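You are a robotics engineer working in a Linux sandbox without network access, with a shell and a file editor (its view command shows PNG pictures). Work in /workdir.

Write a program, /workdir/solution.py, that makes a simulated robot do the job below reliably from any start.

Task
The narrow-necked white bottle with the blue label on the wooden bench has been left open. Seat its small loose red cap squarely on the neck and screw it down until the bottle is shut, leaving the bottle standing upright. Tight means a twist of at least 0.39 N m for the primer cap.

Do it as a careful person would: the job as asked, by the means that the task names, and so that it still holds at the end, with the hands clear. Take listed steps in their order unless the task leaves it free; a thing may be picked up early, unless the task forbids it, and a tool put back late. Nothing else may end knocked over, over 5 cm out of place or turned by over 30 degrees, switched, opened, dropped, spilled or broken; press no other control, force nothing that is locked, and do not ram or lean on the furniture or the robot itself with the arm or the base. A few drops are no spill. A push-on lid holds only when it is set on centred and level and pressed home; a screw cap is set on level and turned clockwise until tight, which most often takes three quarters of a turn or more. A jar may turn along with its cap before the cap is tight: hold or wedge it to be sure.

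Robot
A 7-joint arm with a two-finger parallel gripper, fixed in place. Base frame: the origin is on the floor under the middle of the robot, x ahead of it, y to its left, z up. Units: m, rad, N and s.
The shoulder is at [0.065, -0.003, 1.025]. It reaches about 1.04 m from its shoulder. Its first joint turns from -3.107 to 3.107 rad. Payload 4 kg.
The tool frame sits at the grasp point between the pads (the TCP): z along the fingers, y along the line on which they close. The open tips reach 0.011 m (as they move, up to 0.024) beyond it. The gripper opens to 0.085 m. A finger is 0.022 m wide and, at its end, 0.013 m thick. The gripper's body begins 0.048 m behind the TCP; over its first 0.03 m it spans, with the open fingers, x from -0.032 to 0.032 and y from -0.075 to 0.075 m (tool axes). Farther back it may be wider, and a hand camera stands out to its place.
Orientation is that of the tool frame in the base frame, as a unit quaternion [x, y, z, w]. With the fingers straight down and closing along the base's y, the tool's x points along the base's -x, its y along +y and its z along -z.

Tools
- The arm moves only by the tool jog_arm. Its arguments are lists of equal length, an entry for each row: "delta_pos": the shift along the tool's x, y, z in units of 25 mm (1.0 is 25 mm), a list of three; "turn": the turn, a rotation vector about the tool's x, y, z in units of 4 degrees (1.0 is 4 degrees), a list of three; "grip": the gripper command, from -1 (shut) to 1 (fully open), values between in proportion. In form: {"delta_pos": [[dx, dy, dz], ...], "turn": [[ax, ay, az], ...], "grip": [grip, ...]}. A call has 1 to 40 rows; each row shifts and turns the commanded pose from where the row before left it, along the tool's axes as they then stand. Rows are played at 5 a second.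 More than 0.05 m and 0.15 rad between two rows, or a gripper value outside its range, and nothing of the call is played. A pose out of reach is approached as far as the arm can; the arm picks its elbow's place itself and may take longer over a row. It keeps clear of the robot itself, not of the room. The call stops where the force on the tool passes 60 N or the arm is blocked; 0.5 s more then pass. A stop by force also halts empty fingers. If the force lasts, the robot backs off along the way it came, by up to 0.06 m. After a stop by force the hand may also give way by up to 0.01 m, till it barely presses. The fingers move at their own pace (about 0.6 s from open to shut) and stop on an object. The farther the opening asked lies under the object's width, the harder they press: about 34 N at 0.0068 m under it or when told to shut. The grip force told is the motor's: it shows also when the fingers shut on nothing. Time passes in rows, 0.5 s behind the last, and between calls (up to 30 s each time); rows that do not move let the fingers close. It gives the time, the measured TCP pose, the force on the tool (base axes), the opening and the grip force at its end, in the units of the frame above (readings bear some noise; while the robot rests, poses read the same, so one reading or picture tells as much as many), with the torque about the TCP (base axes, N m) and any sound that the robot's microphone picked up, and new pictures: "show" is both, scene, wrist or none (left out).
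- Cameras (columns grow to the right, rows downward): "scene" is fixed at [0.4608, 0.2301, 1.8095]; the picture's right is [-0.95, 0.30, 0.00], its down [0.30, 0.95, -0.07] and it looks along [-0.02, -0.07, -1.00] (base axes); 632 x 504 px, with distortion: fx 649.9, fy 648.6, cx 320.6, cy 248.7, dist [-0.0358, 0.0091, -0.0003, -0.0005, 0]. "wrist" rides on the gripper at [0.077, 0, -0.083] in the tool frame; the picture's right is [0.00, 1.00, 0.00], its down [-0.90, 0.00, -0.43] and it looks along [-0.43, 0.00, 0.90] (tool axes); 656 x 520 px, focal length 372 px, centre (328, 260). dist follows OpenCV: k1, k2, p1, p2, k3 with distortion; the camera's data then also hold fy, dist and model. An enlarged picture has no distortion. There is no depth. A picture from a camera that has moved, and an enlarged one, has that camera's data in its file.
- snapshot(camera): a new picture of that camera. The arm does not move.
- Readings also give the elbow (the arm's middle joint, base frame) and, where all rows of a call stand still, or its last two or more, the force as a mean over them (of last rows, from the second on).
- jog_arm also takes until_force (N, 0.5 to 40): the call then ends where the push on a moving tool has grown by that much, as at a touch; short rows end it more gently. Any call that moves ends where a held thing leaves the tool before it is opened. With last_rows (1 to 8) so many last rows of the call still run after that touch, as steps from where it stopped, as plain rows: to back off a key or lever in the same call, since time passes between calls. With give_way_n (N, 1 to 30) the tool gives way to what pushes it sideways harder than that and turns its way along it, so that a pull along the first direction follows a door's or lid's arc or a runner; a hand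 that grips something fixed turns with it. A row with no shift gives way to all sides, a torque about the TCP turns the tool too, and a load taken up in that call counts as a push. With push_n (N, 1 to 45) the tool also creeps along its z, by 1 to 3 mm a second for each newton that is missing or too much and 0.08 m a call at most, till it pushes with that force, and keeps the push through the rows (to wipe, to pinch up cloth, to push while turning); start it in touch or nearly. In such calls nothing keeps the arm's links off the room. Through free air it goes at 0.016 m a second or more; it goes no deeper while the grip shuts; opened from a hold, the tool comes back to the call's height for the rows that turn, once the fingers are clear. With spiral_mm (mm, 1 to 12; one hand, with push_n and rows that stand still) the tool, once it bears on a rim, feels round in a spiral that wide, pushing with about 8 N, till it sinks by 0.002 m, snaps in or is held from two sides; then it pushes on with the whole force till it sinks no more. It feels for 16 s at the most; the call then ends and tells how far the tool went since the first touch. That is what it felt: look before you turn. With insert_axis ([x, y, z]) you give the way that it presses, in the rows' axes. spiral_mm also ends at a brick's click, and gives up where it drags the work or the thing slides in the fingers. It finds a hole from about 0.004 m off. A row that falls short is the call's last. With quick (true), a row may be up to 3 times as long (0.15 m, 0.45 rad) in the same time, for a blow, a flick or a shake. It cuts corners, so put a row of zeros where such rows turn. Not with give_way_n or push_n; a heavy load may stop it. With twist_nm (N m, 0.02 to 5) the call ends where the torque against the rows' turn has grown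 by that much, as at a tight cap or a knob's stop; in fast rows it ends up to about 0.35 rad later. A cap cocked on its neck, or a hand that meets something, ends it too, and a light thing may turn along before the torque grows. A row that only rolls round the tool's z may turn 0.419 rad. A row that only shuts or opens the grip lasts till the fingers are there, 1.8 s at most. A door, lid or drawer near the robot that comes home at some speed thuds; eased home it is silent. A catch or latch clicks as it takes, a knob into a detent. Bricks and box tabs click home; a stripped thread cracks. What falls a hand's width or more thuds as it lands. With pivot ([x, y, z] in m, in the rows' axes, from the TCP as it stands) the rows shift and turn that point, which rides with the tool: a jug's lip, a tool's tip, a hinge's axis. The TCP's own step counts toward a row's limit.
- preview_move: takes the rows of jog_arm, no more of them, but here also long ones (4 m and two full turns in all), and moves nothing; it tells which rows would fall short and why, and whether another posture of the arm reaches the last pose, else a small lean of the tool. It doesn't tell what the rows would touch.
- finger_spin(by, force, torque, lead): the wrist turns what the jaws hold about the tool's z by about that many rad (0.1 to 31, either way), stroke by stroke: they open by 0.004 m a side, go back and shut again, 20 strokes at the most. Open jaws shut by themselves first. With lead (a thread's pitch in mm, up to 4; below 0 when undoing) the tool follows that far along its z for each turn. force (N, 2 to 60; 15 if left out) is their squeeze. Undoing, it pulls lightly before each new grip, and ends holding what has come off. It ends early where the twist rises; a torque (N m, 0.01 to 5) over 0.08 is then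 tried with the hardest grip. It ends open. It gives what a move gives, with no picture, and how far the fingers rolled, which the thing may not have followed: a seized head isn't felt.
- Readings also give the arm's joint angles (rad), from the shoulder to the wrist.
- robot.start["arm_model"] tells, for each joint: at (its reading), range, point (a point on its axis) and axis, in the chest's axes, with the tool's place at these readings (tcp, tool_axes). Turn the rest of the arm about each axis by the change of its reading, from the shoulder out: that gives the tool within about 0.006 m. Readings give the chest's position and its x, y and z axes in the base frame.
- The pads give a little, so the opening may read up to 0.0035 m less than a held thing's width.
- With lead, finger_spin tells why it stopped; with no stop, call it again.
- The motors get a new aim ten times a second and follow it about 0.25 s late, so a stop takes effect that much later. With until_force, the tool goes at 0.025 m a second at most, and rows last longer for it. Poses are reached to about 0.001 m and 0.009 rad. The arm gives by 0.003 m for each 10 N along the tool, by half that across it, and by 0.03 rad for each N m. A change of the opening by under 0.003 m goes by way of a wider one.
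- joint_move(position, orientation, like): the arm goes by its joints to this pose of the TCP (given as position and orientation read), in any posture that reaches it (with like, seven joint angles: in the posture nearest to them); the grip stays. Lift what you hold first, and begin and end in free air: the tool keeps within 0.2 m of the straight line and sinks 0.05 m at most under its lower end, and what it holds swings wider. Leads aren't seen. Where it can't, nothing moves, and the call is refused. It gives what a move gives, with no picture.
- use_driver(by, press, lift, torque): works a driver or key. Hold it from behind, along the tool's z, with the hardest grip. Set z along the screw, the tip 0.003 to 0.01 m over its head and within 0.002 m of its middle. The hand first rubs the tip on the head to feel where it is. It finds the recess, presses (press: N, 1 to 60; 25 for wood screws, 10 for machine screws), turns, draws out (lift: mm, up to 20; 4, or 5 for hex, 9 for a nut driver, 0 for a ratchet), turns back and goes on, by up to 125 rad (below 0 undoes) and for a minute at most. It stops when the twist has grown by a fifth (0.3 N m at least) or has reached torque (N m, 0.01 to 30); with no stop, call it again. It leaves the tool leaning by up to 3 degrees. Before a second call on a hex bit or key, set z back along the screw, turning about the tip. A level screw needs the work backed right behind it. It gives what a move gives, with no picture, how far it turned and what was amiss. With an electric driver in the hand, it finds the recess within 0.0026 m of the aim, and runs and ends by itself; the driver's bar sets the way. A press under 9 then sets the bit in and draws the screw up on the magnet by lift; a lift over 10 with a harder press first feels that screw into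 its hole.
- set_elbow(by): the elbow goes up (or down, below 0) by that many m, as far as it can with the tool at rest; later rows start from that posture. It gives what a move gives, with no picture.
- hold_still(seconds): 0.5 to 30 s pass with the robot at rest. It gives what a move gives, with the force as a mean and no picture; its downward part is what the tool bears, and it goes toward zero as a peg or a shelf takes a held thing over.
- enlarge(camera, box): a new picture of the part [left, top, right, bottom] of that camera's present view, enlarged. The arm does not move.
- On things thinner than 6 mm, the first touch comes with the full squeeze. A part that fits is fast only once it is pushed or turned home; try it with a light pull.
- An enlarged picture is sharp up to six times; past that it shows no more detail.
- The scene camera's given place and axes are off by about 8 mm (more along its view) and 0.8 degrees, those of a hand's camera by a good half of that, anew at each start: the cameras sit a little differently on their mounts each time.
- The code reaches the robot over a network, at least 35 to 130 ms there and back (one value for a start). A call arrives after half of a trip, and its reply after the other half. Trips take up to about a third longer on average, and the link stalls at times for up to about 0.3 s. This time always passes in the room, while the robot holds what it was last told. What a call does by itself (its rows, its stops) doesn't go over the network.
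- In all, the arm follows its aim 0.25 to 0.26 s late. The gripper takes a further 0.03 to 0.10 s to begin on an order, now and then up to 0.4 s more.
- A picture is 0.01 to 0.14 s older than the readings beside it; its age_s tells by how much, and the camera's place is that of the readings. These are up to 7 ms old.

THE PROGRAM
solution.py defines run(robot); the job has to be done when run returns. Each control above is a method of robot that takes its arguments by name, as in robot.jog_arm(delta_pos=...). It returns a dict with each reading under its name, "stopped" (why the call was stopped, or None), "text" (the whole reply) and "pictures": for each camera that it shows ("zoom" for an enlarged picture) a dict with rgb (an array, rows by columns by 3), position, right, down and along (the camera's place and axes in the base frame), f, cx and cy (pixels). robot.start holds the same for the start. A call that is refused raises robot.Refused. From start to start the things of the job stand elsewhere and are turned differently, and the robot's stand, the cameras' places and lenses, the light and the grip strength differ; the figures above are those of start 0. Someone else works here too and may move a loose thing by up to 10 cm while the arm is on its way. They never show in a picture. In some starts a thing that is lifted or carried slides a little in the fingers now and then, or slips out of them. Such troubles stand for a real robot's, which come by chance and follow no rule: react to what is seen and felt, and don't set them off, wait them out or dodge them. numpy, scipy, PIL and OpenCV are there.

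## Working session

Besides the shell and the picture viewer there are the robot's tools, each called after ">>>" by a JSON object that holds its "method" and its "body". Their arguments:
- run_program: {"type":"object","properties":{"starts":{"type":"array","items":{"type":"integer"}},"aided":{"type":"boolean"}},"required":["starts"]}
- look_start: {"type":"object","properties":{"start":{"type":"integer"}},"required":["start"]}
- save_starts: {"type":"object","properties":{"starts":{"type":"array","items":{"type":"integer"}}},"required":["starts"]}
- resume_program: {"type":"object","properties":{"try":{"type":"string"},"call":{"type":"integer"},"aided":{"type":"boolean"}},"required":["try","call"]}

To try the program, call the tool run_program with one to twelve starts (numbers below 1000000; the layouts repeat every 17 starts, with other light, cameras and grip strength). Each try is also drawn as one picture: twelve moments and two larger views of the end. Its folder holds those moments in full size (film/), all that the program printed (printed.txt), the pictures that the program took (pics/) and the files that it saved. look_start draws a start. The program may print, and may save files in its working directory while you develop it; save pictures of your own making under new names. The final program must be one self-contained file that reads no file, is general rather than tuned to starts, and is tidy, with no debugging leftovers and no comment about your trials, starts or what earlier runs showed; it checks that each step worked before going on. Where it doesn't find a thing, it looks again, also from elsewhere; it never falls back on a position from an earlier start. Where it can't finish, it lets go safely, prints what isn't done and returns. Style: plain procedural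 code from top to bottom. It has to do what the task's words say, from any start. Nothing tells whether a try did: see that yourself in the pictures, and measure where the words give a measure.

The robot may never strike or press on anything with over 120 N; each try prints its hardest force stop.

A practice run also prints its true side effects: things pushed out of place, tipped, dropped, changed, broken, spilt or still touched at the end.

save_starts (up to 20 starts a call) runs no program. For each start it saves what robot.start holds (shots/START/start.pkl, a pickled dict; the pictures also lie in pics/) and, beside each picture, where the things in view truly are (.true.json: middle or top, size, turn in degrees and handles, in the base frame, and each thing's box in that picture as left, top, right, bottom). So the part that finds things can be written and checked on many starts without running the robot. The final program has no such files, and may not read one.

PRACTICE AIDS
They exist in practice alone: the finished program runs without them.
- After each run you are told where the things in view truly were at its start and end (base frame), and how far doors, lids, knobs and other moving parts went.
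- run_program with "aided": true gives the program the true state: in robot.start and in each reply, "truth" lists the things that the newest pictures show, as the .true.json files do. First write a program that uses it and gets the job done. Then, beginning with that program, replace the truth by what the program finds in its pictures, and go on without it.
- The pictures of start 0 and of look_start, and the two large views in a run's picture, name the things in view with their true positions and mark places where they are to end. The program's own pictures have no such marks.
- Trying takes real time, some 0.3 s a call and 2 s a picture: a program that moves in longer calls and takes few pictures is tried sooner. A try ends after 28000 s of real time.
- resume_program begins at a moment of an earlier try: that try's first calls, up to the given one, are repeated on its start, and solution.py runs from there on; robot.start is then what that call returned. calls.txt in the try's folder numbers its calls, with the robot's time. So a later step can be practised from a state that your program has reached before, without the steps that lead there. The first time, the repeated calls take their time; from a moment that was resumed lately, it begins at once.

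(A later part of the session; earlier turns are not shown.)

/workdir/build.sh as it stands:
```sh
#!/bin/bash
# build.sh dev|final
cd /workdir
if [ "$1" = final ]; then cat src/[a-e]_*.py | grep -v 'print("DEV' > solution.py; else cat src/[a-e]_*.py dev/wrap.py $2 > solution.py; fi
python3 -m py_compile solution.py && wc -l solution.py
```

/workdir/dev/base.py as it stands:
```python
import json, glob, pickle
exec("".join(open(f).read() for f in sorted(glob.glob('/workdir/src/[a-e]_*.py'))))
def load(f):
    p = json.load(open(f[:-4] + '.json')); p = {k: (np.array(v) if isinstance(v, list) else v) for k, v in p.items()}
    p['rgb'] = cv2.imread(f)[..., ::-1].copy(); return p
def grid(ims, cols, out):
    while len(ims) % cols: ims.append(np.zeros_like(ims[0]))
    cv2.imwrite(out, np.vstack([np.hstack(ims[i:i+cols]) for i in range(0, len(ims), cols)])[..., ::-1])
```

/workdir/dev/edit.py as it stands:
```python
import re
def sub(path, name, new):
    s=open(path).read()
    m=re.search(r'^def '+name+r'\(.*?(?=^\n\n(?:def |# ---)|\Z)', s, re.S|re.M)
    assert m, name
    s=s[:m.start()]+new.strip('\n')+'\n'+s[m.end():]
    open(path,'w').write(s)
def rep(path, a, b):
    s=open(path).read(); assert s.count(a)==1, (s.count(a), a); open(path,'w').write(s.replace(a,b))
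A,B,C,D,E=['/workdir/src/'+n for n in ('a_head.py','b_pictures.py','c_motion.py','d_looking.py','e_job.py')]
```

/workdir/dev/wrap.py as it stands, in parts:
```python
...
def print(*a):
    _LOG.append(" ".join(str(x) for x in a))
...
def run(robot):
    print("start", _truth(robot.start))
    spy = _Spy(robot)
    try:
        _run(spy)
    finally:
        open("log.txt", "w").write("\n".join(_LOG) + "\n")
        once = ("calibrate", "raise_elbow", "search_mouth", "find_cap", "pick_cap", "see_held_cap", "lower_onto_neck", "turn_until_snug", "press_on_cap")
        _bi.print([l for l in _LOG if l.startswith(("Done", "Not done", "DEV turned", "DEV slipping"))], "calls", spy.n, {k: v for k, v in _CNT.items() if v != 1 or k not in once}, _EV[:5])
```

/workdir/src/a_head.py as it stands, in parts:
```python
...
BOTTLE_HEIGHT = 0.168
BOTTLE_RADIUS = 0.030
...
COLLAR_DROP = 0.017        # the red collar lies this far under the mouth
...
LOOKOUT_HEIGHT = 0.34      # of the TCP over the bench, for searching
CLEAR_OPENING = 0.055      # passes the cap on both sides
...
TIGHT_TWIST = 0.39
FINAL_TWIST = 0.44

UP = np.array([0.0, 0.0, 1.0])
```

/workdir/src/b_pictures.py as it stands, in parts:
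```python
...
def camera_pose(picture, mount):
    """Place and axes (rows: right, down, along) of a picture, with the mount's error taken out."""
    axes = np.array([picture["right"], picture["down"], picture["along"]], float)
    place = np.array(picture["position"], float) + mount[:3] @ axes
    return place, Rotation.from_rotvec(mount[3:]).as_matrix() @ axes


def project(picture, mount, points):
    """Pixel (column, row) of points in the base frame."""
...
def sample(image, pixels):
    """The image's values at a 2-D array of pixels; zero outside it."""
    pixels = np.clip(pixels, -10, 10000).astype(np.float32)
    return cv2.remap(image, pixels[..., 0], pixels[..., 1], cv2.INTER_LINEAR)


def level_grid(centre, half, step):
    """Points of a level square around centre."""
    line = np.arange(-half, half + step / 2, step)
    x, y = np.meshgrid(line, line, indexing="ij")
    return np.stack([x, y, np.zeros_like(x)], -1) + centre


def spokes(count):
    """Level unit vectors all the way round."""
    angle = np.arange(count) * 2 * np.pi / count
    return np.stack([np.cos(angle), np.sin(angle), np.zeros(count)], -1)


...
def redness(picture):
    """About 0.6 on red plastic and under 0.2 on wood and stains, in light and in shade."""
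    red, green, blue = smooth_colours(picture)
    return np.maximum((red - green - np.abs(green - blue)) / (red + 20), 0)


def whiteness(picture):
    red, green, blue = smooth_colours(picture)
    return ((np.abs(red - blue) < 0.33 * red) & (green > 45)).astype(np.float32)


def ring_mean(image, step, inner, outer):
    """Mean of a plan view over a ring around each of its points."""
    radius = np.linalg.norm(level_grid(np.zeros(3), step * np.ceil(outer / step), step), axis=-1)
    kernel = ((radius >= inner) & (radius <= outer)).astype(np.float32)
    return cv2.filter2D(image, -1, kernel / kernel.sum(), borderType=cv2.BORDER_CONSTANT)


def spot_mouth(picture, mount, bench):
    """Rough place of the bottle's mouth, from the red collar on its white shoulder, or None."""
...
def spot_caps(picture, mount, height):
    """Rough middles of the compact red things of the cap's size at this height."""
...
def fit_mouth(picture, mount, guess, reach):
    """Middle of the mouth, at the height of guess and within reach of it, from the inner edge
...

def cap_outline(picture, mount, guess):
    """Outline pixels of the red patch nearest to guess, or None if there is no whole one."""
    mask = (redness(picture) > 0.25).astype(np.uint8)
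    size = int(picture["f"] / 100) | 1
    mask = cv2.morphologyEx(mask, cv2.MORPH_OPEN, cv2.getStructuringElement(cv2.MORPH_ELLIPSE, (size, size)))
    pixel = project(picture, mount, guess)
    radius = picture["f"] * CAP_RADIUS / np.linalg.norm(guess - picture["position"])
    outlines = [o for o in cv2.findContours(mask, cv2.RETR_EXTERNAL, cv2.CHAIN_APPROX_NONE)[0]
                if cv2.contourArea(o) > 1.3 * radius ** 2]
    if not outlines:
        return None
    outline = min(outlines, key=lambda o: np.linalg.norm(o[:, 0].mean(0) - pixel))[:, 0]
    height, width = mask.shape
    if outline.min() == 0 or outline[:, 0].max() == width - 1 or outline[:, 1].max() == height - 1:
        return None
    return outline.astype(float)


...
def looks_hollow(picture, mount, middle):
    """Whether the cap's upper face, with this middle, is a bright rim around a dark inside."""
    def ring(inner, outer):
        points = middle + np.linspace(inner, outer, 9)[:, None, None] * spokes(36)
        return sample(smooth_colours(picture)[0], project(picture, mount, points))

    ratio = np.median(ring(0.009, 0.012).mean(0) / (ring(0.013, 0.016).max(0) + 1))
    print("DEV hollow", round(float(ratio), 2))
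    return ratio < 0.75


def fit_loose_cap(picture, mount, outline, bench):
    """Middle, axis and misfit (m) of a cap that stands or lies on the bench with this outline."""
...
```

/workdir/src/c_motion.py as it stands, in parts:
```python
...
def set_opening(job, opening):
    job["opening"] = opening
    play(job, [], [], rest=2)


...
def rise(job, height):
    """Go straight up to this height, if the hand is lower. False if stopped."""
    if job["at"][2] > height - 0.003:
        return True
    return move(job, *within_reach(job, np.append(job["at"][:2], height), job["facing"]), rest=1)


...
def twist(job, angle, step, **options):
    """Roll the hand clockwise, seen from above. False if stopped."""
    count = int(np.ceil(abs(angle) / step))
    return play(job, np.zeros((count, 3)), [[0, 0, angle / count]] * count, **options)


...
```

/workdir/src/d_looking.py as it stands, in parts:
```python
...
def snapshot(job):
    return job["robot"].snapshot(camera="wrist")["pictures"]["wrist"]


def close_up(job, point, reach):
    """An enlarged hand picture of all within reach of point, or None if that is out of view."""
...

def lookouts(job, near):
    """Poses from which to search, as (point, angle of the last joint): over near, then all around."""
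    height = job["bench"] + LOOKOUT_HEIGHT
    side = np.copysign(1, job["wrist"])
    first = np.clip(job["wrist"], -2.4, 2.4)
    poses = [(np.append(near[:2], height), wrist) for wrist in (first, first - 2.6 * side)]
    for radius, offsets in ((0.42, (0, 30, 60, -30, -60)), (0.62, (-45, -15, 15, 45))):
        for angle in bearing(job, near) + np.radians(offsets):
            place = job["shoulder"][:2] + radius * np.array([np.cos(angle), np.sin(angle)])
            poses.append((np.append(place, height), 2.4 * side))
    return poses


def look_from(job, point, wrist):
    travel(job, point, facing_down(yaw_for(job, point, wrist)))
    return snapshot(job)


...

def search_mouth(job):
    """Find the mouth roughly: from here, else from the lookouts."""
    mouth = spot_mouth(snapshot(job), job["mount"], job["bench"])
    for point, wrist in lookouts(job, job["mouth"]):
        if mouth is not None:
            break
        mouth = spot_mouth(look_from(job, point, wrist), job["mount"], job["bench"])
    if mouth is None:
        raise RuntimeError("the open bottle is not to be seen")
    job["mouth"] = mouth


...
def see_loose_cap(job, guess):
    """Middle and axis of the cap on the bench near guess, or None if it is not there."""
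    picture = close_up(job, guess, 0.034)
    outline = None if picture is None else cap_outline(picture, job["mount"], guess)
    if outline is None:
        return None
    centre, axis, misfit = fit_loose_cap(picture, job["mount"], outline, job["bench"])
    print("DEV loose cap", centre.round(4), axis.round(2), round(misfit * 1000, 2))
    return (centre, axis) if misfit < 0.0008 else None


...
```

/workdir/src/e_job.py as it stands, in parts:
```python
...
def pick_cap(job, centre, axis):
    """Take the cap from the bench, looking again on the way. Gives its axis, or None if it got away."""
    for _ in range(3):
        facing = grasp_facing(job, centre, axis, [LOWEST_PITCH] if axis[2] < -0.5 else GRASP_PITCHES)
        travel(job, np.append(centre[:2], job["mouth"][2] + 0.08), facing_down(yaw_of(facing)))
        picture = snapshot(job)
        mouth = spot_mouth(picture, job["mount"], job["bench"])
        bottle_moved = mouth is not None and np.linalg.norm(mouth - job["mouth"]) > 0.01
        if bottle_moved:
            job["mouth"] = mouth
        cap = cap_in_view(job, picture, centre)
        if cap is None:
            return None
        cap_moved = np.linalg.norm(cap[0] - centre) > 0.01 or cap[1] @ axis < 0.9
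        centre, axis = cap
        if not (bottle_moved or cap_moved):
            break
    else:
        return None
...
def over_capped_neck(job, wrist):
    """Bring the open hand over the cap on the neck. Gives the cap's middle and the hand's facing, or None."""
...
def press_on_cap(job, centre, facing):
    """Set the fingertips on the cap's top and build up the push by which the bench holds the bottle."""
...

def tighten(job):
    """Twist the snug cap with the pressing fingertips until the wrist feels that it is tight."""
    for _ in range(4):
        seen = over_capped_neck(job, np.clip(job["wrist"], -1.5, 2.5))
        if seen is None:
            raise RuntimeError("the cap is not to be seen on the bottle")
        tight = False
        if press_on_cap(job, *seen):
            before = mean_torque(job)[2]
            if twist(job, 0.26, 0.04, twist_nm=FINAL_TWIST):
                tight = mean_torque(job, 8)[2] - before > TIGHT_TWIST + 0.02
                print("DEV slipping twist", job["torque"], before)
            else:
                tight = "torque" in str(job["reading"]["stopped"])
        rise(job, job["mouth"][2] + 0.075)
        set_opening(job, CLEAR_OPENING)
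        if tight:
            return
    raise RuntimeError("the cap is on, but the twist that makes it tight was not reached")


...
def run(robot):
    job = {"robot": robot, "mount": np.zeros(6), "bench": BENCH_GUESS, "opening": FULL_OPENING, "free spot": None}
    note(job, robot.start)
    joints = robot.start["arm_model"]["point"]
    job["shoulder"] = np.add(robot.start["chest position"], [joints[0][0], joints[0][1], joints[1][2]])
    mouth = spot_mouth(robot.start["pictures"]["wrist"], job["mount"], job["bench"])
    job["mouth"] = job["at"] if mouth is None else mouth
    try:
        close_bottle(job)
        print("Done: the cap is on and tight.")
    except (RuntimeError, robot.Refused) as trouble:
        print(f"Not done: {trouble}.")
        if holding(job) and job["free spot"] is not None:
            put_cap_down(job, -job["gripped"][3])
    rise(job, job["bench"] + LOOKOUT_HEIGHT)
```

```bash
cd /workdir; cat > dev/lg.sh <<'E'
#!/bin/bash
# lg.sh run from to : compact log
grep -v "DEV mount" /workdir/runs/$1/log.txt | awk -v a=$2 -v b=$3 '{ if ($1 ~ /^[0-9]+$/) n=$1; if (n>=a && n<=b) print }' | sed -E "s/ t=[0-9.]+//; s/ g=[0-9.]+//; s/TRUE//; s/'//g; s/, /,/g; s/out of reach,approached as far as the arm can/OOR/; s/; the commanded pose is now the measured one//" | cut -c1-${4:-230}
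E
chmod +x dev/lg.sh; dev/lg.sh 013_start5 1 1; dev/lg.sh 013_start5 18 62 | sed 's/ T=[^w]*w=/ w=/'
```

```text
1 raise_elbow  p=[0.3585,0.1169,1.2132] yaw=-21.0 lean=[0.2 0.1] F=[0.1,-0.3,0.2] T=[-0.02,-0.01,-0.01] w=0.0851 J=[0.37,0.04,-0.0,1.29,0.0,1.82,2.4]
18 see_mouth>see_mouth>close_up enlarge  [(bottle,[0.275,0.335,0.934],-136.0,0),(cap,[0.516,0.205,0.858],-45.0,0)]
DEV mouth [0.2748 0.3351 1.0182]
DEV calibrated True [0.2751 0.3349 1.0171] [1.2 3.7 3.1] [-0.55  0.45  0.42]
19 travel>rise>move  p=[0.2717,0.3379,1.0868] yaw=147.2 lean=[ 4.8 -3.1] F=[-0.5,0.1,-0.4] w=0.0851 J=[1.32,0.21,0.3,1.5,0.04,1.44,-1.6]
20 look_from>travel>move  p=[0.2707,0.3375,1.1911] yaw=147.1 lean=[ 0.1 -0. ] F=[-0.5,-0.4,0.93] w=0.0851 J=[1.28,0.22,0.37,1.16,-0.08,1.78,-1.51]
21 find_cap>look_from>snapshot snapshot  [(bottle,[0.275,0.335,0.934],-136.0,0),(cap,[0.516,0.205,0.858],-45.0,0)]
22 look_from>travel>move  p=[0.2702,0.337,1.1882] yaw=-69.9 lean=[ 0.  -0.2] F=[-0.28,-0.06,-0.14] w=0.0851 J=[1.03,0.22,0.03,1.16,-0.0,1.77,0.92]
23 find_cap>look_from>snapshot snapshot  [(bottle,[0.275,0.335,0.934],-136.0,0),(cap,[0.516,0.205,0.858],-45.0,0)]
24 cap_in_view>see_loose_cap>close_up enlarge  [(bottle,[0.275,0.335,0.934],-136.0,0),(cap,[0.516,0.205,0.858],-45.0,0)]
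DEV hollow 0.99
DEV loose cap [0.5081 0.2114 0.8651] [-0.85  0.53  0.  ] 1.0
25 look_from>travel>move  p=[0.2823,0.3568,1.1869] yaw=100.4 lean=[0.1 0.1] F=[0.19,0.1,-0.31] w=0.0851 J=[1.34,0.28,0.49,1.1,-0.13,1.79,-2.28]
26 find_cap>look_from>snapshot snapshot  [(bottle,[0.275,0.335,0.934],-136.0,0),(cap,[0.516,0.205,0.858],-45.0,0)]
27 look_from>travel>move  p=[0.0733,0.42,1.1918] yaw=123.5 lean=[-0.4 -0. ] F=[-0.51,0.17,-0.18] w=0.0851 J=[1.73,0.27,0.31,1.08,-0.09,1.8,-2.44]
28 find_cap>look_from>snapshot snapshot  [(bottle,[0.275,0.335,0.934],-136.0,0)]
29 look_from>travel>move  p=[-0.0683,0.3886,1.1861] yaw=144.6 lean=[-0.1  0. ] F=[-0.3,0.8,-0.1] w=0.0851 J=[1.19,0.48,-1.3,1.1,0.48,1.86,-2.93]
    !! OOR: row 5 (row 5: the arm would meet the robots body; short by 0.034 m and 0.087 rad)
30 raise_elbow>rise>move  p=[-0.0671,0.3874,1.19] yaw=144.6 lean=[-0.1  0. ] F=[0.1,0.6,0.6] w=0.0851 J=[1.18,0.49,-1.35,1.09,0.51,1.88,-2.95]
REFUSED joint_move it found no way there; nothing moved
31 look_from>travel>raise_elbow {by: 0.3} p=[-0.0671,0.3874,1.1899] yaw=144.6 lean=[-0.1  0. ] F=[0.0,-0.6,-0.3] w=0.0851 J=[1.18,0.49,-1.35,1.09,0.51,1.88,-2.95]
    !! OOR: row 1
32 look_from>travel>move  p=[-0.1383,0.371,1.1868] yaw=156.1 lean=[ 0.1 -0. ] F=[-0.64,-0.21,0.2] w=0.0851 J=[1.39,0.61,-1.53,1.06,0.67,1.96,-3.03]
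33 find_cap>look_from>snapshot snapshot  [(bottle,[0.275,0.335,0.934],-136.0,0)]
34 look_from>travel>move  p=[-0.0951,0.3566,1.1883] yaw=152.0 lean=[0.2 0.2] F=[-0.8,0.0,0.4] w=0.0851 J=[1.19,0.56,-1.6,1.16,0.61,1.93,-3.05]
    !! OOR: row 2 (row 2: the arm would meet the robots body; short by 0.033 m and 0.052 rad)
REFUSED joint_move it found no way there; nothing moved
35 look_from>travel>raise_elbow {by: 0.3} p=[-0.0952,0.3568,1.1881] yaw=152.0 lean=[ 0.2 -0.1] F=[-0.6,0.3,-0.1] w=0.0851 J=[1.2,0.57,-1.6,1.16,0.61,1.93,-3.05]
    !! OOR: row 1
36 look_from>travel>move  p=[0.4342,0.1969,1.1865] yaw=102.3 lean=[-0.1  0.1] F=[0.68,0.06,-0.17] w=0.0851 J=[-0.18,0.56,-1.4,1.05,0.58,1.92,-2.32]
37 find_cap>look_from>snapshot snapshot  [(bottle,[0.275,0.335,0.934],-136.0,0),(cap,[0.516,0.205,0.858],-45.0,0)]
38 cap_in_view>see_loose_cap>close_up enlarge  [(bottle,[0.275,0.335,0.934],-136.0,0),(cap,[0.516,0.205,0.858],-45.0,0)]
DEV hollow 0.99
DEV loose cap [0.518  0.2057 0.8571] [0. 0. 1.] 0.37
39 pick_cap>travel>move  p=[0.5155,0.2059,1.0961] yaw=21.0 lean=[0.1 0.1] F=[0.02,0.15,-0.02] w=0.0851 J=[-0.14,0.83,-1.51,1.08,0.87,1.85,2.49]
40 put_cap_on>pick_cap>snapshot snapshot  [(bottle,[0.275,0.335,0.934],-136.0,0),(cap,[0.516,0.205,0.858],-45.0,0)]
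41 cap_in_view>see_loose_cap>close_up enlarge  [(bottle,[0.275,0.335,0.934],-136.0,0),(cap,[0.516,0.205,0.858],-45.0,0)]
DEV hollow 0.98
DEV loose cap [0.5172 0.2051 0.8571] [0. 0. 1.] 0.72
42 pick_cap>travel>move  p=[0.5181,0.2055,1.0966] yaw=21.3 lean=[-0.1 -0.1] F=[0.2,0.03,-0.11] w=0.0851 J=[-0.13,0.83,-1.5,1.06,0.88,1.86,2.5]
43 put_cap_on>pick_cap>snapshot snapshot  [(bottle,[0.275,0.335,0.934],-136.0,0),(cap,[0.516,0.205,0.858],-45.0,0)]
44 cap_in_view>see_loose_cap>close_up enlarge  [(bottle,[0.275,0.335,0.934],-136.0,0),(cap,[0.516,0.205,0.858],-45.0,0)]
DEV hollow 0.98
DEV loose cap [0.5175 0.2053 0.8571] [0. 0. 1.] 0.7
45 put_cap_on>pick_cap>move {until_force: 4} p=[0.5124,0.203,0.9097] yaw=21.3 lean=[-0.1 -0.1] F=[0.17,-0.27,-0.09] w=0.055 J=[-0.22,1.02,-1.4,1.51,1.0,1.46,2.31]
46 pick_cap>see_loose_cap>close_up enlarge  [(bottle,[0.275,0.335,0.934],-136.0,0),(cap,[0.516,0.205,0.858],-45.0,0)]
DEV hollow 0.97
DEV loose cap [0.5167 0.2059 0.8571] [0. 0. 1.] 0.07
47 pick_cap>grip>move {until_force: 5} p=[0.5227,0.2079,0.8721] yaw=21.3 lean=[-0.1 -0.1] F=[0.09,0.33,-0.18] w=0.055 J=[-0.2,1.08,-1.36,1.52,1.06,1.41,2.29]
48 grip>settle>nudge  p=[0.5168,0.2051,0.8732] yaw=21.3 lean=[-0.1 -0.1] F=[-0.09,0.26,-0.09] w=0.055 J=[-0.22,1.08,-1.36,1.54,1.06,1.4,2.28]
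49 grip>settle>nudge  p=[0.516,0.2054,0.874] yaw=21.3 lean=[-0.1 -0.1] F=[-0.02,0.2,-0.12] w=0.055 J=[-0.22,1.07,-1.36,1.54,1.06,1.4,2.28]
50 grip>settle>nudge  p=[0.5162,0.2063,0.874] yaw=21.3 lean=[-0.1 -0.1] F=[0.29,0.14,-0.15] w=0.055 J=[-0.21,1.07,-1.36,1.54,1.06,1.4,2.28]
51 grip>settle>nudge  p=[0.5162,0.2063,0.874] yaw=21.3 lean=[-0.1 -0.1] F=[-0.21,-0.15,-0.05] w=0.055 J=[-0.21,1.07,-1.36,1.54,1.06,1.4,2.28]
52 grip>settle>nudge  p=[0.5172,0.2062,0.874] yaw=21.3 lean=[-0.1 -0.1] F=[0.24,0.15,0.31] w=0.055 J=[-0.21,1.08,-1.36,1.54,1.06,1.4,2.28]
53 grip>settle>nudge  p=[0.5166,0.206,0.8739] yaw=21.3 lean=[-0.1 -0.1] F=[-0.12,0.12,0.24] w=0.055 J=[-0.21,1.07,-1.36,1.54,1.06,1.4,2.28]
54 pick_cap>grip>set_opening  p=[0.5166,0.2062,0.8741] yaw=21.6 lean=[-0.   0.2] F=[-0.07,0.27,-0.22] w=0.0317 J=[-0.22,1.07,-1.36,1.55,1.06,1.4,2.29]
55 travel>rise>move  p=[0.5154,0.2035,1.0858] yaw=21.6 lean=[0.1 0.2] F=[-0.4,-0.3,0.0] w=0.0317 J=[-0.16,0.83,-1.49,1.12,0.86,1.81,2.5]
56 over_mouth>travel>move  p=[0.6618,0.4026,1.0901] yaw=31.1 lean=[18.5 12.3] F=[0.61,0.45,-0.21] w=0.0317 J=[0.31,0.99,-1.35,0.62,1.19,1.55,2.76]
57 see_mouth>see_mouth>close_up enlarge  [(bottle,[0.275,0.335,0.934],-136.0,0),(cap,[0.665,0.405,1.079],-38.0,22)]
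58 see_mouth>see_mouth>snapshot snapshot  [(bottle,[0.275,0.335,0.934],-136.0,0),(cap,[0.665,0.405,1.079],-38.0,22)]
DEV mouth None
59 over_mouth>rise>move  p=[0.6629,0.4023,1.1895] yaw=30.9 lean=[26.1 17.2] F=[-0.4,0.4,-0.3] w=0.0317 J=[0.28,0.86,-1.38,0.61,1.2,1.49,2.76]
60 over_mouth>search_mouth>snapshot snapshot  [(bottle,[0.275,0.335,0.934],-136.0,0),(cap,[0.668,0.406,1.179],-40.0,32)]
61 look_from>travel>move  p=[0.6699,0.4076,1.1884] yaw=10.5 lean=[27.1 18.2] F=[-0.06,0.02,-0.03] w=0.0317 J=[0.27,0.87,-1.38,0.63,1.2,1.45,2.39]
62 search_mouth>look_from>snapshot snapshot  [(bottle,[0.275,0.335,0.934],-136.0,0),(cap,[0.675,0.411,1.179],-57.0,34)]
```

```bash
cd /workdir; grep -n -E "DEV (held|lowered|capped|turned|slipping)" runs/013_start5/log.txt | cut -c1-120; dev/lg.sh 013_start5 165 200 | grep -v settle | sed 's/ J=.*//'
```

```text
150:DEV held [-0.56  0.6   6.18] 3.5 [0.2916 0.3464 1.082 ] 6e-05
158:DEV held [-0.78  0.53  6.85] 2.6 [0.2892 0.349  1.0816] 9e-05
179:DEV lowered 9.5 [ 0.63 -0.92  2.41] [0.2749 0.3338 1.0319]
187:DEV capped [0.2746 0.3333 1.0158] over mouth [-0.64 -1.64 -1.26] 0.06
208:DEV turned 249 True
215:DEV capped [0.2741 0.3339 1.0136] over mouth [-0.46  0.55 -3.46] 0.06
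246:DEV slipping twist [-0.08 -0.01  0.04] -0.0024999999999999996
255:DEV capped [0.2742 0.3345 1.0134] over mouth [ 0.13  0.63 -3.72] 0.08
287:DEV capped [0.2739 0.3352 1.0128] over mouth [-0.39  0.69 -4.35] 0.1
165 press_on_cap>ease>nudge {push_n: 45} p=[0.2745,0.334,1.0451] yaw=176.6 lean=[0.1 0.5] F=[0.19,-1.12,44.79] T=[-0.1,0.02,0.01] w=0.009
166 press_on_cap>ease>nudge  p=[0.2747,0.3342,1.0451] yaw=176.6 lean=[0.2 0.2] F=[-0.91,-1.1,50.17] T=[-0.08,0.07,0.02] w=0.009
167 press_on_cap>ease>nudge  p=[0.2749,0.3345,1.0451] yaw=176.6 lean=[-0.1  0.1] F=[-0.98,-0.9,51.93] T=[-0.07,0.08,0.0] w=0.009
168 press_on_cap>ease>nudge  p=[0.2748,0.3343,1.045] yaw=176.6 lean=[ 0.1 -0. ] F=[-1.06,-0.03,53.83] T=[0.0,0.07,-0.03] w=0.009
169 press_on_cap>ease>nudge  p=[0.2746,0.3344,1.0451] yaw=176.6 lean=[ 0.2 -0. ] F=[0.08,-0.42,53.88] T=[-0.03,0.02,0.01] w=0.009
170 press_on_cap>ease>nudge  p=[0.2746,0.3343,1.045] yaw=176.6 lean=[ 0.1 -0. ] F=[0.45,-0.4,53.83] T=[-0.03,0.04,-0.02] w=0.009
171 press_on_cap>ease>nudge  p=[0.2746,0.3343,1.045] yaw=176.6 lean=[ 0.1 -0. ] F=[0.28,-0.42,53.48] T=[-0.01,0.0,0.0] w=0.009
172 press_on_cap>ease>nudge  p=[0.2748,0.3342,1.045] yaw=176.6 lean=[0.  0.1] F=[-0.62,0.04,53.84] T=[-0.04,0.03,0.03] w=0.009
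173 press_on_cap>ease>nudge  p=[0.2748,0.3342,1.045] yaw=176.6 lean=[0.  0.1] F=[-0.48,-0.47,54.17] T=[-0.01,0.08,-0.05] w=0.009
174 tighten>mean_torque {seconds: 0.5} p=[0.2749,0.3342,1.045] yaw=176.6 lean=[0.  0.1] F=[-0.72,-0.2,53.84] T=[0.01,0.04,-0.04] w=0.009
175 tighten>mean_torque {seconds: 0.5} p=[0.2749,0.3342,1.045] yaw=176.6 lean=[0.  0.1] F=[-0.59,-0.25,53.89] T=[-0.01,0.05,0.01] w=0.009
176 tighten>mean_torque {seconds: 0.5} p=[0.2749,0.3342,1.045] yaw=176.6 lean=[0.  0.1] F=[-0.54,-0.22,54.09] T=[-0.02,0.04,0.0] w=0.009
177 tighten>mean_torque {seconds: 0.5} p=[0.2749,0.3342,1.045] yaw=176.6 lean=[0.  0.1] F=[-0.66,-0.87,54.18] T=[-0.03,0.03,0.02] w=0.009
178 tighten>twist {twist_nm: 0.44} p=[0.2747,0.3348,1.045] yaw=162.6 lean=[-0.1 -0.1] F=[0.3,-1.9,55.6] T=[-0.11,0.0,0.28] w=0.0053
179 tighten>mean_torque {seconds: 0.5} p=[0.2747,0.3348,1.045] yaw=162.3 lean=[-0.1 -0.1] F=[0.39,-2.1,55.63] T=[-0.06,-0.04,0.2] w=0.0053
180 tighten>mean_torque {seconds: 0.5} p=[0.2748,0.3348,1.045] yaw=162.2 lean=[-0.1 -0.1] F=[-0.14,-2.01,55.69] T=[-0.07,0.0,0.11] w=0.0053
181 tighten>mean_torque {seconds: 0.5} p=[0.2748,0.3348,1.045] yaw=162.1 lean=[-0.1 -0.1] F=[0.14,-2.16,55.7] T=[-0.03,0.0,0.02] w=0.0053
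182 tighten>mean_torque {seconds: 0.5} p=[0.2748,0.3348,1.045] yaw=162.1 lean=[-0.1 -0.1] F=[0.33,-1.92,55.5] T=[-0.06,-0.05,0.01] w=0.0053
183 tighten>mean_torque {seconds: 0.5} p=[0.2748,0.3348,1.045] yaw=162.1 lean=[-0.1 -0.1] F=[-0.2,-1.86,55.29] T=[-0.06,-0.04,0.03] w=0.0053
184 tighten>mean_torque {seconds: 0.5} p=[0.2748,0.3349,1.045] yaw=162.1 lean=[-0.1 -0.1] F=[0.05,-1.79,55.58] T=[-0.09,-0.05,0.02] w=0.0053
185 tighten>mean_torque {seconds: 0.5} p=[0.2748,0.3349,1.045] yaw=162.1 lean=[-0.1 -0.1] F=[-0.05,-1.71,55.53] T=[-0.06,-0.02,0.01] w=0.0053
186 tighten>mean_torque {seconds: 0.5} p=[0.2748,0.3349,1.045] yaw=162.1 lean=[-0.1 -0.1] F=[0.04,-1.54,55.5] T=[-0.08,-0.01,0.04] w=0.0053
DEV slipping twist [-0.08 -0.01  0.04] -0.0024999999999999996
187 tighten>rise>move  p=[0.274,0.3295,1.0511] yaw=162.1 lean=[-1.5 -1.5] F=[0.3,0.0,-0.2] T=[-0.03,0.02,0.02] w=0.0083
    !! stopped in row 3: the held thing left the tool
188 tighten>set_opening  p=[0.274,0.3295,1.0509] yaw=162.1 lean=[-1.5 -1.5] F=[-0.24,0.18,-0.07] T=[-0.01,0.03,-0.01] w=0.0549
189 travel>rise>move  p=[0.2751,0.3285,1.0787] yaw=162.1 lean=[-1.5 -1.5] F=[0.2,0.1,-0.5] T=[-0.01,-0.01,-0.03] w=0.0549
190 see_capped_neck>travel>move  p=[0.2299,0.348,1.0766] yaw=162.5 lean=[-0.3  0.1] F=[-0.13,0.06,-0.01] T=[-0.01,-0.02,0.01] w=0.0549
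191 over_capped_neck>see_capped_neck>close_up enlarge  [(bottle,[0.274,0.334,0.934],-143.0,0),(cap,[0.274,0.334,1.014],81.0,0)]
192 see_capped_neck>travel>move  p=[0.2741,0.3356,1.0763] yaw=162.5 lean=[ 0.2 -0.1] F=[0.29,0.1,-0.21] T=[-0.01,0.01,-0.01] w=0.0549
193 over_capped_neck>see_capped_neck>close_up enlarge  [(bottle,[0.274,0.334,0.934],-143.0,0),(cap,[0.274,0.334,1.014],81.0,0)]
DEV capped [0.2742 0.3345 1.0134] over mouth [ 0.13  0.63 -3.72] 0.08
194 tighten>press_on_cap>set_opening  p=[0.2741,0.3355,1.0764] yaw=161.9 lean=[ 0.2 -0. ] F=[-0.05,-0.18,-0.02] T=[-0.01,-0.01,0.0] w=0.0074
195 tighten>press_on_cap>move  p=[0.2732,0.3333,1.0473] yaw=162.5 lean=[ 0.2 -0. ] F=[0.06,-0.18,-0.39] T=[0.02,-0.02,0.01] w=0.0074
```

```bash
cd /workdir; ls runs/013_start5/pics | grep png | tr '\n' ' ' | cut -c1-700; cat > dev/t5.py <<'E'
exec(open('/workdir/dev/base.py').read())
import sys
R='runs/013_start5/pics/'
mount=np.concatenate([np.array([1.2,3.7,3.1])/1000,np.radians([-0.55,0.45,0.42])])
ims=[]
for f in sorted(glob.glob(R+'*_wrist.png'))[:12]:
    p=load(f); m=spot_mouth(p,mount,0.849); print(f[-14:], None if m is None else m.round(3), [s.round(3)[:2] for s in spot_caps(p,mount,0.857)])
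    if m is not None and np.linalg.norm(m[:2]-[0.275,0.335])>0.03:
        im=p['rgb'].copy(); cv2.circle(im,tuple(project(p,mount,m).astype(int).tolist()),25,(0,255,0),2); ims.append(im)
ims=ims[:1]
for f in sorted(glob.glob(R+'*_zoom.png'))[6:11]:
    p=load(f); o=cap_outline(p,mount,np.array([0.516,0.205,0.857]))
    im=p['rgb'].copy()
    if o is not None:
        for q in o.astype(int): im[q[1],q[0]]=(0,255,0)
    ims.append(im)
grid(ims,3,'dev/a.png')
a=cv2.imread('dev/a.png'); cv2.imwrite('dev/a.png',cv2.resize(a,None,fx=0.75,fy=0.75,interpolation=cv2.INTER_AREA))
E
python3 dev/t5.py
```

```text
000_scene.png 000_wrist.png 003_wrist.png 005_wrist.png 007_zoom.png 010_zoom.png 014_zoom.png 016_zoom.png 020_zoom.png 023_zoom.png 026_wrist.png 029_wrist.png 030_zoom.png 033_wrist.png 035_wrist.png 042_wrist.png 049_wrist.png 050_zoom.png 053_wrist.png 054_zoom.png 056_wrist.png 057_zoom.png 060_zoom.png 073_zoom.png 074_wrist.png 077_wrist.png 079_wrist.png 082_wrist.png 084_zoom.png 085_wrist.png 086_zoom.png 089_wrist.png 095_wrist.png 101_wrist.png 103_zoom.png 104_wrist.png 105_zoom.png 107_wrist.png 113_wrist.png 119_wrist.png 121_wrist.png 124_wrist.png 126_zoom.png 127_zoom.png 132_zoom.png 133_zoom.png 160_zoom.png 163_zoom.png 189_zoom.png 191_zoom.png 229_zoom.png 232_zoom.pn
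/000_wrist.png [0.275 0.336 1.017] [array([0.518, 0.206])]
/003_wrist.png None [array([0.517, 0.206])]
/005_wrist.png [0.275 0.335 1.017] [array([0.518, 0.204])]
/026_wrist.png [0.276 0.335 1.017] []
/029_wrist.png [0.275 0.335 1.017] [array([0.514, 0.206])]
/033_wrist.png [0.275 0.335 1.017] []
/035_wrist.png None []
/042_wrist.png None []
/049_wrist.png [0.275 0.336 1.017] [array([0.519, 0.207])]
/053_wrist.png [0.67  0.407 1.017] [array([0.518, 0.205])]
/056_wrist.png [0.671 0.408 1.017] [array([0.518, 0.205])]
/074_wrist.png None []
```

View /workdir/dev/a.png

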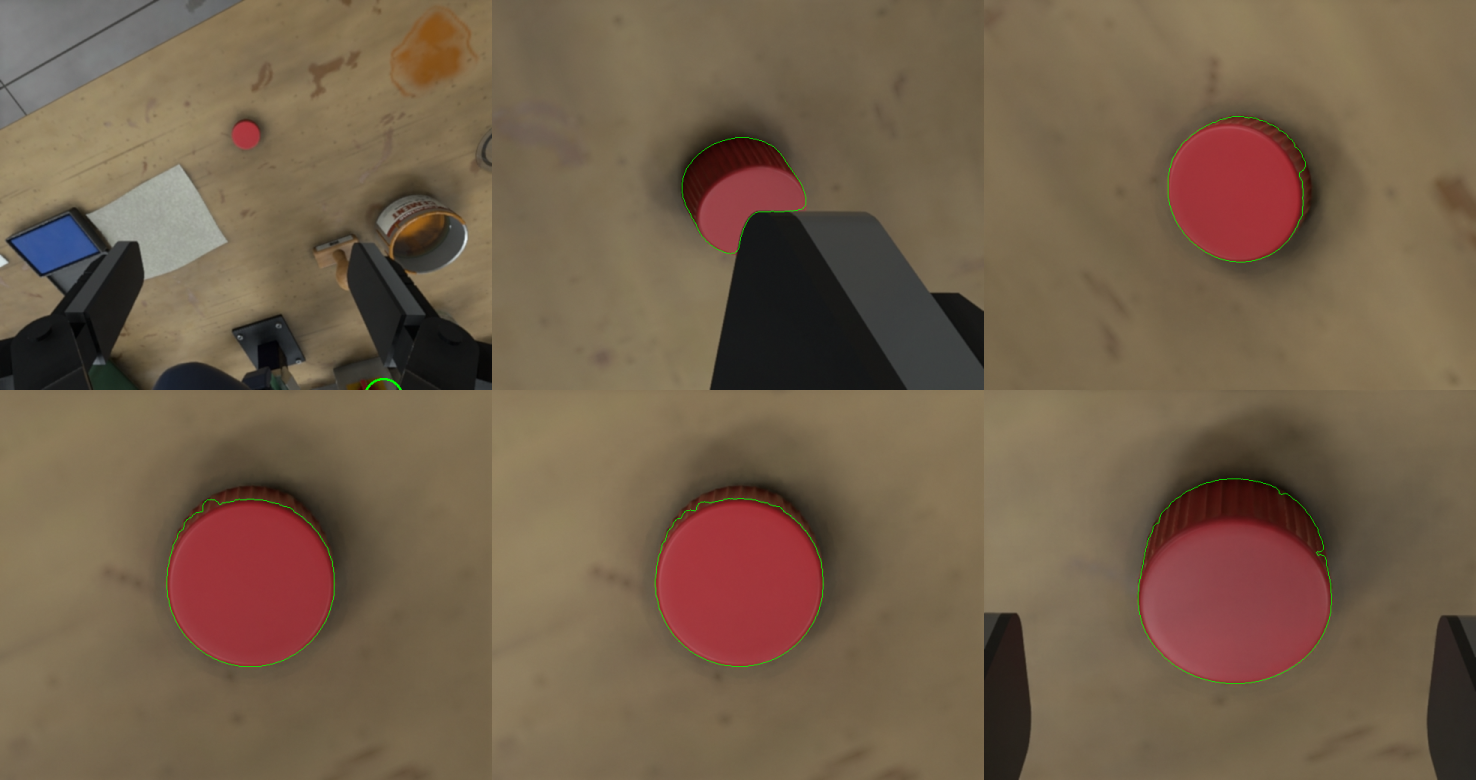

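```bash
cd /workdir; cat > dev/t6.py <<'E'
import builtins
src="".join(open(f).read() for f in sorted(__import__('glob').glob('/workdir/src/[a-e]_*.py')))
exec(open('/workdir/dev/base.py').read())
import re
src=src.replace("redness(picture) > 0.25","redness(picture) > THR[0]")
src="\n".join(l for l in src.split("\n") if 'print("DEV' not in l)
THR=[0.25]; exec(src)
for run_ in sorted(glob.glob('runs/013_*'))+['runs/012_start0','runs/012_start2','runs/012_start3','runs/012_start7']:
    L=open(run_+'/log.txt' if '013' in run_ else run_+'/printed.txt').read().split('\n')
    cal=[l for l in L if l.startswith('DEV calibrated')][-1]
    v=[float(x) for x in re.findall(r'-?\d+\.\d*',cal)]
    bench=v[2]-0.168; mount=np.concatenate([np.array(v[3:6])/1000,np.radians(v[6:9])])
    zl=[l for l in L if 'close_up enlarge' in l]; zs=sorted(glob.glob(run_+'/pics/*_zoom.png'))
    for l,f in zip(zl,zs):
        if 'see_loose_cap' not in l or "'cap'" not in l: continue
        t=np.array(eval(l.split("('cap', ")[1].split(']')[0]+']')); p=load(f); row=[]
        for THR[0] in (0.25,0.18,0.13,0.09):
            o=cap_outline(p,mount,t)
            if o is None: row.append('none'); continue
            c,a,m=fit_loose_cap(p,mount,o,bench); row.append(f"{np.linalg.norm((c-t)[:2])*1000:.1f}/{m*1000:.2f}{'' if a[2]>0.5 else '!'}")
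        print(run_[5:],f[-12:-9],round(p['position'][2],2),row)
E
python3 dev/t6.py
```

```text
013_start1 030 1.27 ['1.8/0.10', '1.8/0.15', '1.8/0.21', '1.8/0.28']
013_start1 034 1.18 ['1.1/0.40', '0.7/0.09', '0.7/0.14', '0.7/0.19']
013_start1 037 0.99 ['0.3/0.12', '0.3/0.17', '0.3/0.21', '0.3/0.25']
013_start16 027 1.26 ['1.5/0.12', '1.5/0.22', '1.5/0.30', '1.5/0.38']
013_start16 049 1.29 ['2.1/0.08', '2.1/0.16', '2.1/0.23', '2.1/0.33']
013_start16 053 1.18 ['0.8/0.13', '0.9/0.11', '0.9/0.16', '0.9/0.23']
013_start16 057 0.97 ['0.1/0.13', '0.1/0.18', '0.1/0.23', '0.1/0.28']
013_start5 030 1.27 ['10.2/1.00!', '10.2/0.93!', '10.2/0.87!', '10.2/0.84!']
013_start5 050 1.27 ['2.2/0.37', '2.0/0.12', '1.9/0.15', '1.9/0.22']
013_start5 054 1.18 ['1.3/0.72', '0.6/0.17', '0.5/0.11', '0.4/0.16']
013_start5 057 1.18 ['1.5/0.70', '0.8/0.17', '0.7/0.12', '0.6/0.17']
013_start5 060 0.99 ['1.1/0.06', '1.1/0.12', '1.1/0.16', '1.1/0.20']
013_start6 039 1.28 ['0.9/0.08', '0.9/0.07', '0.9/0.12', '1.0/0.19']
013_start6 043 1.17 ['0.6/0.30', '0.7/0.06', '0.7/0.07', '0.6/0.11']
013_start6 046 0.99 ['0.8/0.06', '0.8/0.03', '0.8/0.07', '0.8/0.11']
013_start8 036 1.27 ['0.2/0.10', '0.2/0.09', '0.2/0.16', '0.2/0.23']
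013_start8 040 1.18 ['0.2/0.26', '0.4/0.08', '0.4/0.14', '0.4/0.20']
013_start8 043 0.99 ['0.1/0.07', '0.1/0.12', '0.1/0.17', '0.1/0.22']
013_start9 036 1.26 ['0.2/0.08', '0.2/0.10', '0.2/0.16', '0.2/0.23']
013_start9 039 1.18 ['1.4/0.68', '0.7/0.07', '0.7/0.14', '0.7/0.18']
013_start9 042 0.99 ['0.8/0.04', '0.8/0.07', '0.7/0.12', '0.8/0.16']
012_start0 022 1.27 ['1.6/0.12', '1.7/0.11', '1.7/0.17', '1.7/0.24']
012_start0 026 1.18 ['1.7/0.08', '1.7/0.14', '1.7/0.19', '1.7/0.24']
012_start0 029 0.99 ['0.7/0.20', '0.7/0.26', '0.7/0.30', '0.7/0.34']
012_start2 025 1.27 ['1.9/0.11', '1.9/0.16', '1.9/0.23', '1.9/0.30']
012_start2 029 1.18 ['1.9/0.53', '1.8/0.13', '1.8/0.10', '1.8/0.15']
012_start2 032 0.99 ['0.2/0.04', '0.2/0.06', '0.2/0.10', '0.2/0.15']
012_start3 024 1.27 ['1.2/0.08', '1.2/0.13', '1.2/0.18', '1.2/0.25']
012_start3 027 1.19 ['0.3/0.16', '0.2/0.09', '0.2/0.13', '0.2/0.18']
012_start3 030 0.99 ['0.4/0.05', '0.4/0.10', '0.4/0.14', '0.4/0.19']
012_start7 022 1.27 ['0.8/0.08', '0.8/0.11', '0.8/0.15', '0.8/0.23']
012_start7 026 1.18 ['0.4/0.27', '0.3/0.08', '0.2/0.13', '0.2/0.19']
012_start7 029 0.99 ['0.6/0.04', '0.6/0.08', '0.6/0.12', '0.6/0.16']
```

```bash
cd /workdir; python3 - <<'E'
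exec(open('/workdir/dev/edit.py').read())
sub(B,'spot_mouth','''
def spot_mouths(picture, mount, bench):
    """Rough places, the likeliest first, where a red collar on a white shoulder marks the bottle's mouth."""
    step = 0.0012
    place, axes = camera_pose(picture, mount)
    centre = place + 0.25 * axes[2]
    centre[2] = bench + BOTTLE_HEIGHT - COLLAR_DROP
    grid = level_grid(centre, 0.45, step)
    pixels = project(picture, mount, grid)
    red, white = sample(redness(picture), pixels), sample(whiteness(picture), pixels)
    score = (ring_mean(red, step, 0.0125, 0.0165) - ring_mean(red, step, 0, 0.011)
             - ring_mean(red, step, 0.019, 0.024))
    score[ring_mean(white, step, 0.018, 0.024) < 0.4] = 0
    found = []
    while score.max() > 0.09 and len(found) < 3:
        best = grid[np.unravel_index(np.argmax(score), score.shape)]
        score[np.linalg.norm(grid - best, axis=-1) < 2 * BOTTLE_RADIUS] = 0
        found.append(best + COLLAR_DROP * UP)
    return found
''')
rep(B,'''def cap_outline(picture, mount, guess):
    """Outline pixels of the red patch nearest to guess, or None if there is no whole one."""
    mask = (redness(picture) > 0.25).astype(np.uint8)
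''','''def cap_outline(picture, mount, guess, least_red=0.25):
    """Outline pixels of the red patch nearest to guess, or None if there is no whole one."""
    mask = (redness(picture) > least_red).astype(np.uint8)
''')
sub(D,'lookouts','''
def lookouts(job, near):
    """Poses from which to search, as (point, angle of the last joint): over near, then around it."""
    wrists = sorted([-2.1, 0.0, 2.1], key=lambda wrist: abs(wrist - job["wrist"]))
    poses = []
    for shift in [np.zeros(3), *(0.16 * spokes(4))]:
        poses += [(np.append((near + shift)[:2], job["bench"] + LOOKOUT_HEIGHT), wrist) for wrist in wrists]
        wrists.reverse()
    return poses
''')
sub(D,'see_mouth','''
def see_mouth_at(job, guess, reach):
    """Measure the mouth within reach of guess. Gives (picture, rim pixels), or None if it is not there."""
    picture = close_up(job, guess, reach + 0.018)
    found = None if picture is None else fit_mouth(picture, job["mount"], guess, reach)
    if found is None:
        return None
    job["mouth"] = found[0]
    return picture, found[1]


def mouth_in_view(job, picture):
    """As see_mouth_at, for a mouth anywhere in this picture."""
    for spot in spot_mouths(picture, job["mount"], job["bench"]):
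        view = see_mouth_at(job, spot, 0.01)
        if view is not None:
            return view
    return None


def see_mouth(job, reach):
    """Look for the mouth where it was, then in the whole view."""
    return see_mouth_at(job, job["mouth"], reach) or mouth_in_view(job, snapshot(job))
''')
sub(D,'search_mouth','''
def search_mouth(job):
    """Find the mouth from here, else from the lookouts."""
    if mouth_in_view(job, snapshot(job)):
        return
    for point, wrist in lookouts(job, job["mouth"]):
        if mouth_in_view(job, look_from(job, point, wrist)):
            return
    raise RuntimeError("the open bottle is not to be seen")
''')
rep(D,'''cap_outline(picture, job["mount"], guess)
    if outline is None:
        return None
    centre, axis''','''cap_outline(picture, job["mount"], guess, least_red=0.17)
    if outline is None:
        return None
    centre, axis''')
rep(D,"misfit < 0.0008 else None","misfit < 0.0007 else None")
rep(E,'''        mouth = spot_mouth(picture, job["mount"], job["bench"])
        bottle_moved = mouth is not None and np.linalg.norm(mouth - job["mouth"]) > 0.01
        if bottle_moved:
            job["mouth"] = mouth
''','''        mouth = job["mouth"]
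        mouth_in_view(job, picture)
        bottle_moved = np.linalg.norm(job["mouth"] - mouth) > 0.01
''')
rep(E,'''    mouth = spot_mouth(robot.start["pictures"]["wrist"], job["mount"], job["bench"])
    job["mouth"] = job["at"] if mouth is None else mouth
''','''    job["mouth"] = (spot_mouths(robot.start["pictures"]["wrist"], job["mount"], job["bench"]) + [job["at"]])[0]
''')
sub(E,'tighten','''
def tighten(job):
    """Twist the snug cap with the pressing fingertips until the wrist feels that it is tight."""
    for margin in TWIST_MARGINS:
        seen = over_capped_neck(job, np.clip(job["wrist"], -1.5, 2.5))
        if seen is None:
            raise RuntimeError("the cap is not to be seen on the bottle")
        tight = (press_on_cap(job, *seen) and not twist(job, 0.26, 0.04, twist_nm=TIGHT_TWIST + margin)
                 and "torque" in str(job["reading"]["stopped"]))
        print("DEV tight", tight, margin, job["reading"]["wrist_torque"][2], job["reading"]["width"])
        rise(job, job["mouth"][2] + 0.075)
        set_opening(job, CLEAR_OPENING)
        if tight:
            return
    raise RuntimeError("the cap is on, but the twist that makes it tight was not reached")
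''')
rep(A,"FINAL_TWIST = 0.44\n","TWIST_MARGINS = (0.05, 0.05, 0.04, 0.03, 0.02)      # over TIGHT_TWIST, for one attempt after another\n")
E
sed -i 's/"DEV slipping"/"DEV tight"/' dev/wrap.py; ./build.sh dev
```

```text
1050 solution.py
```

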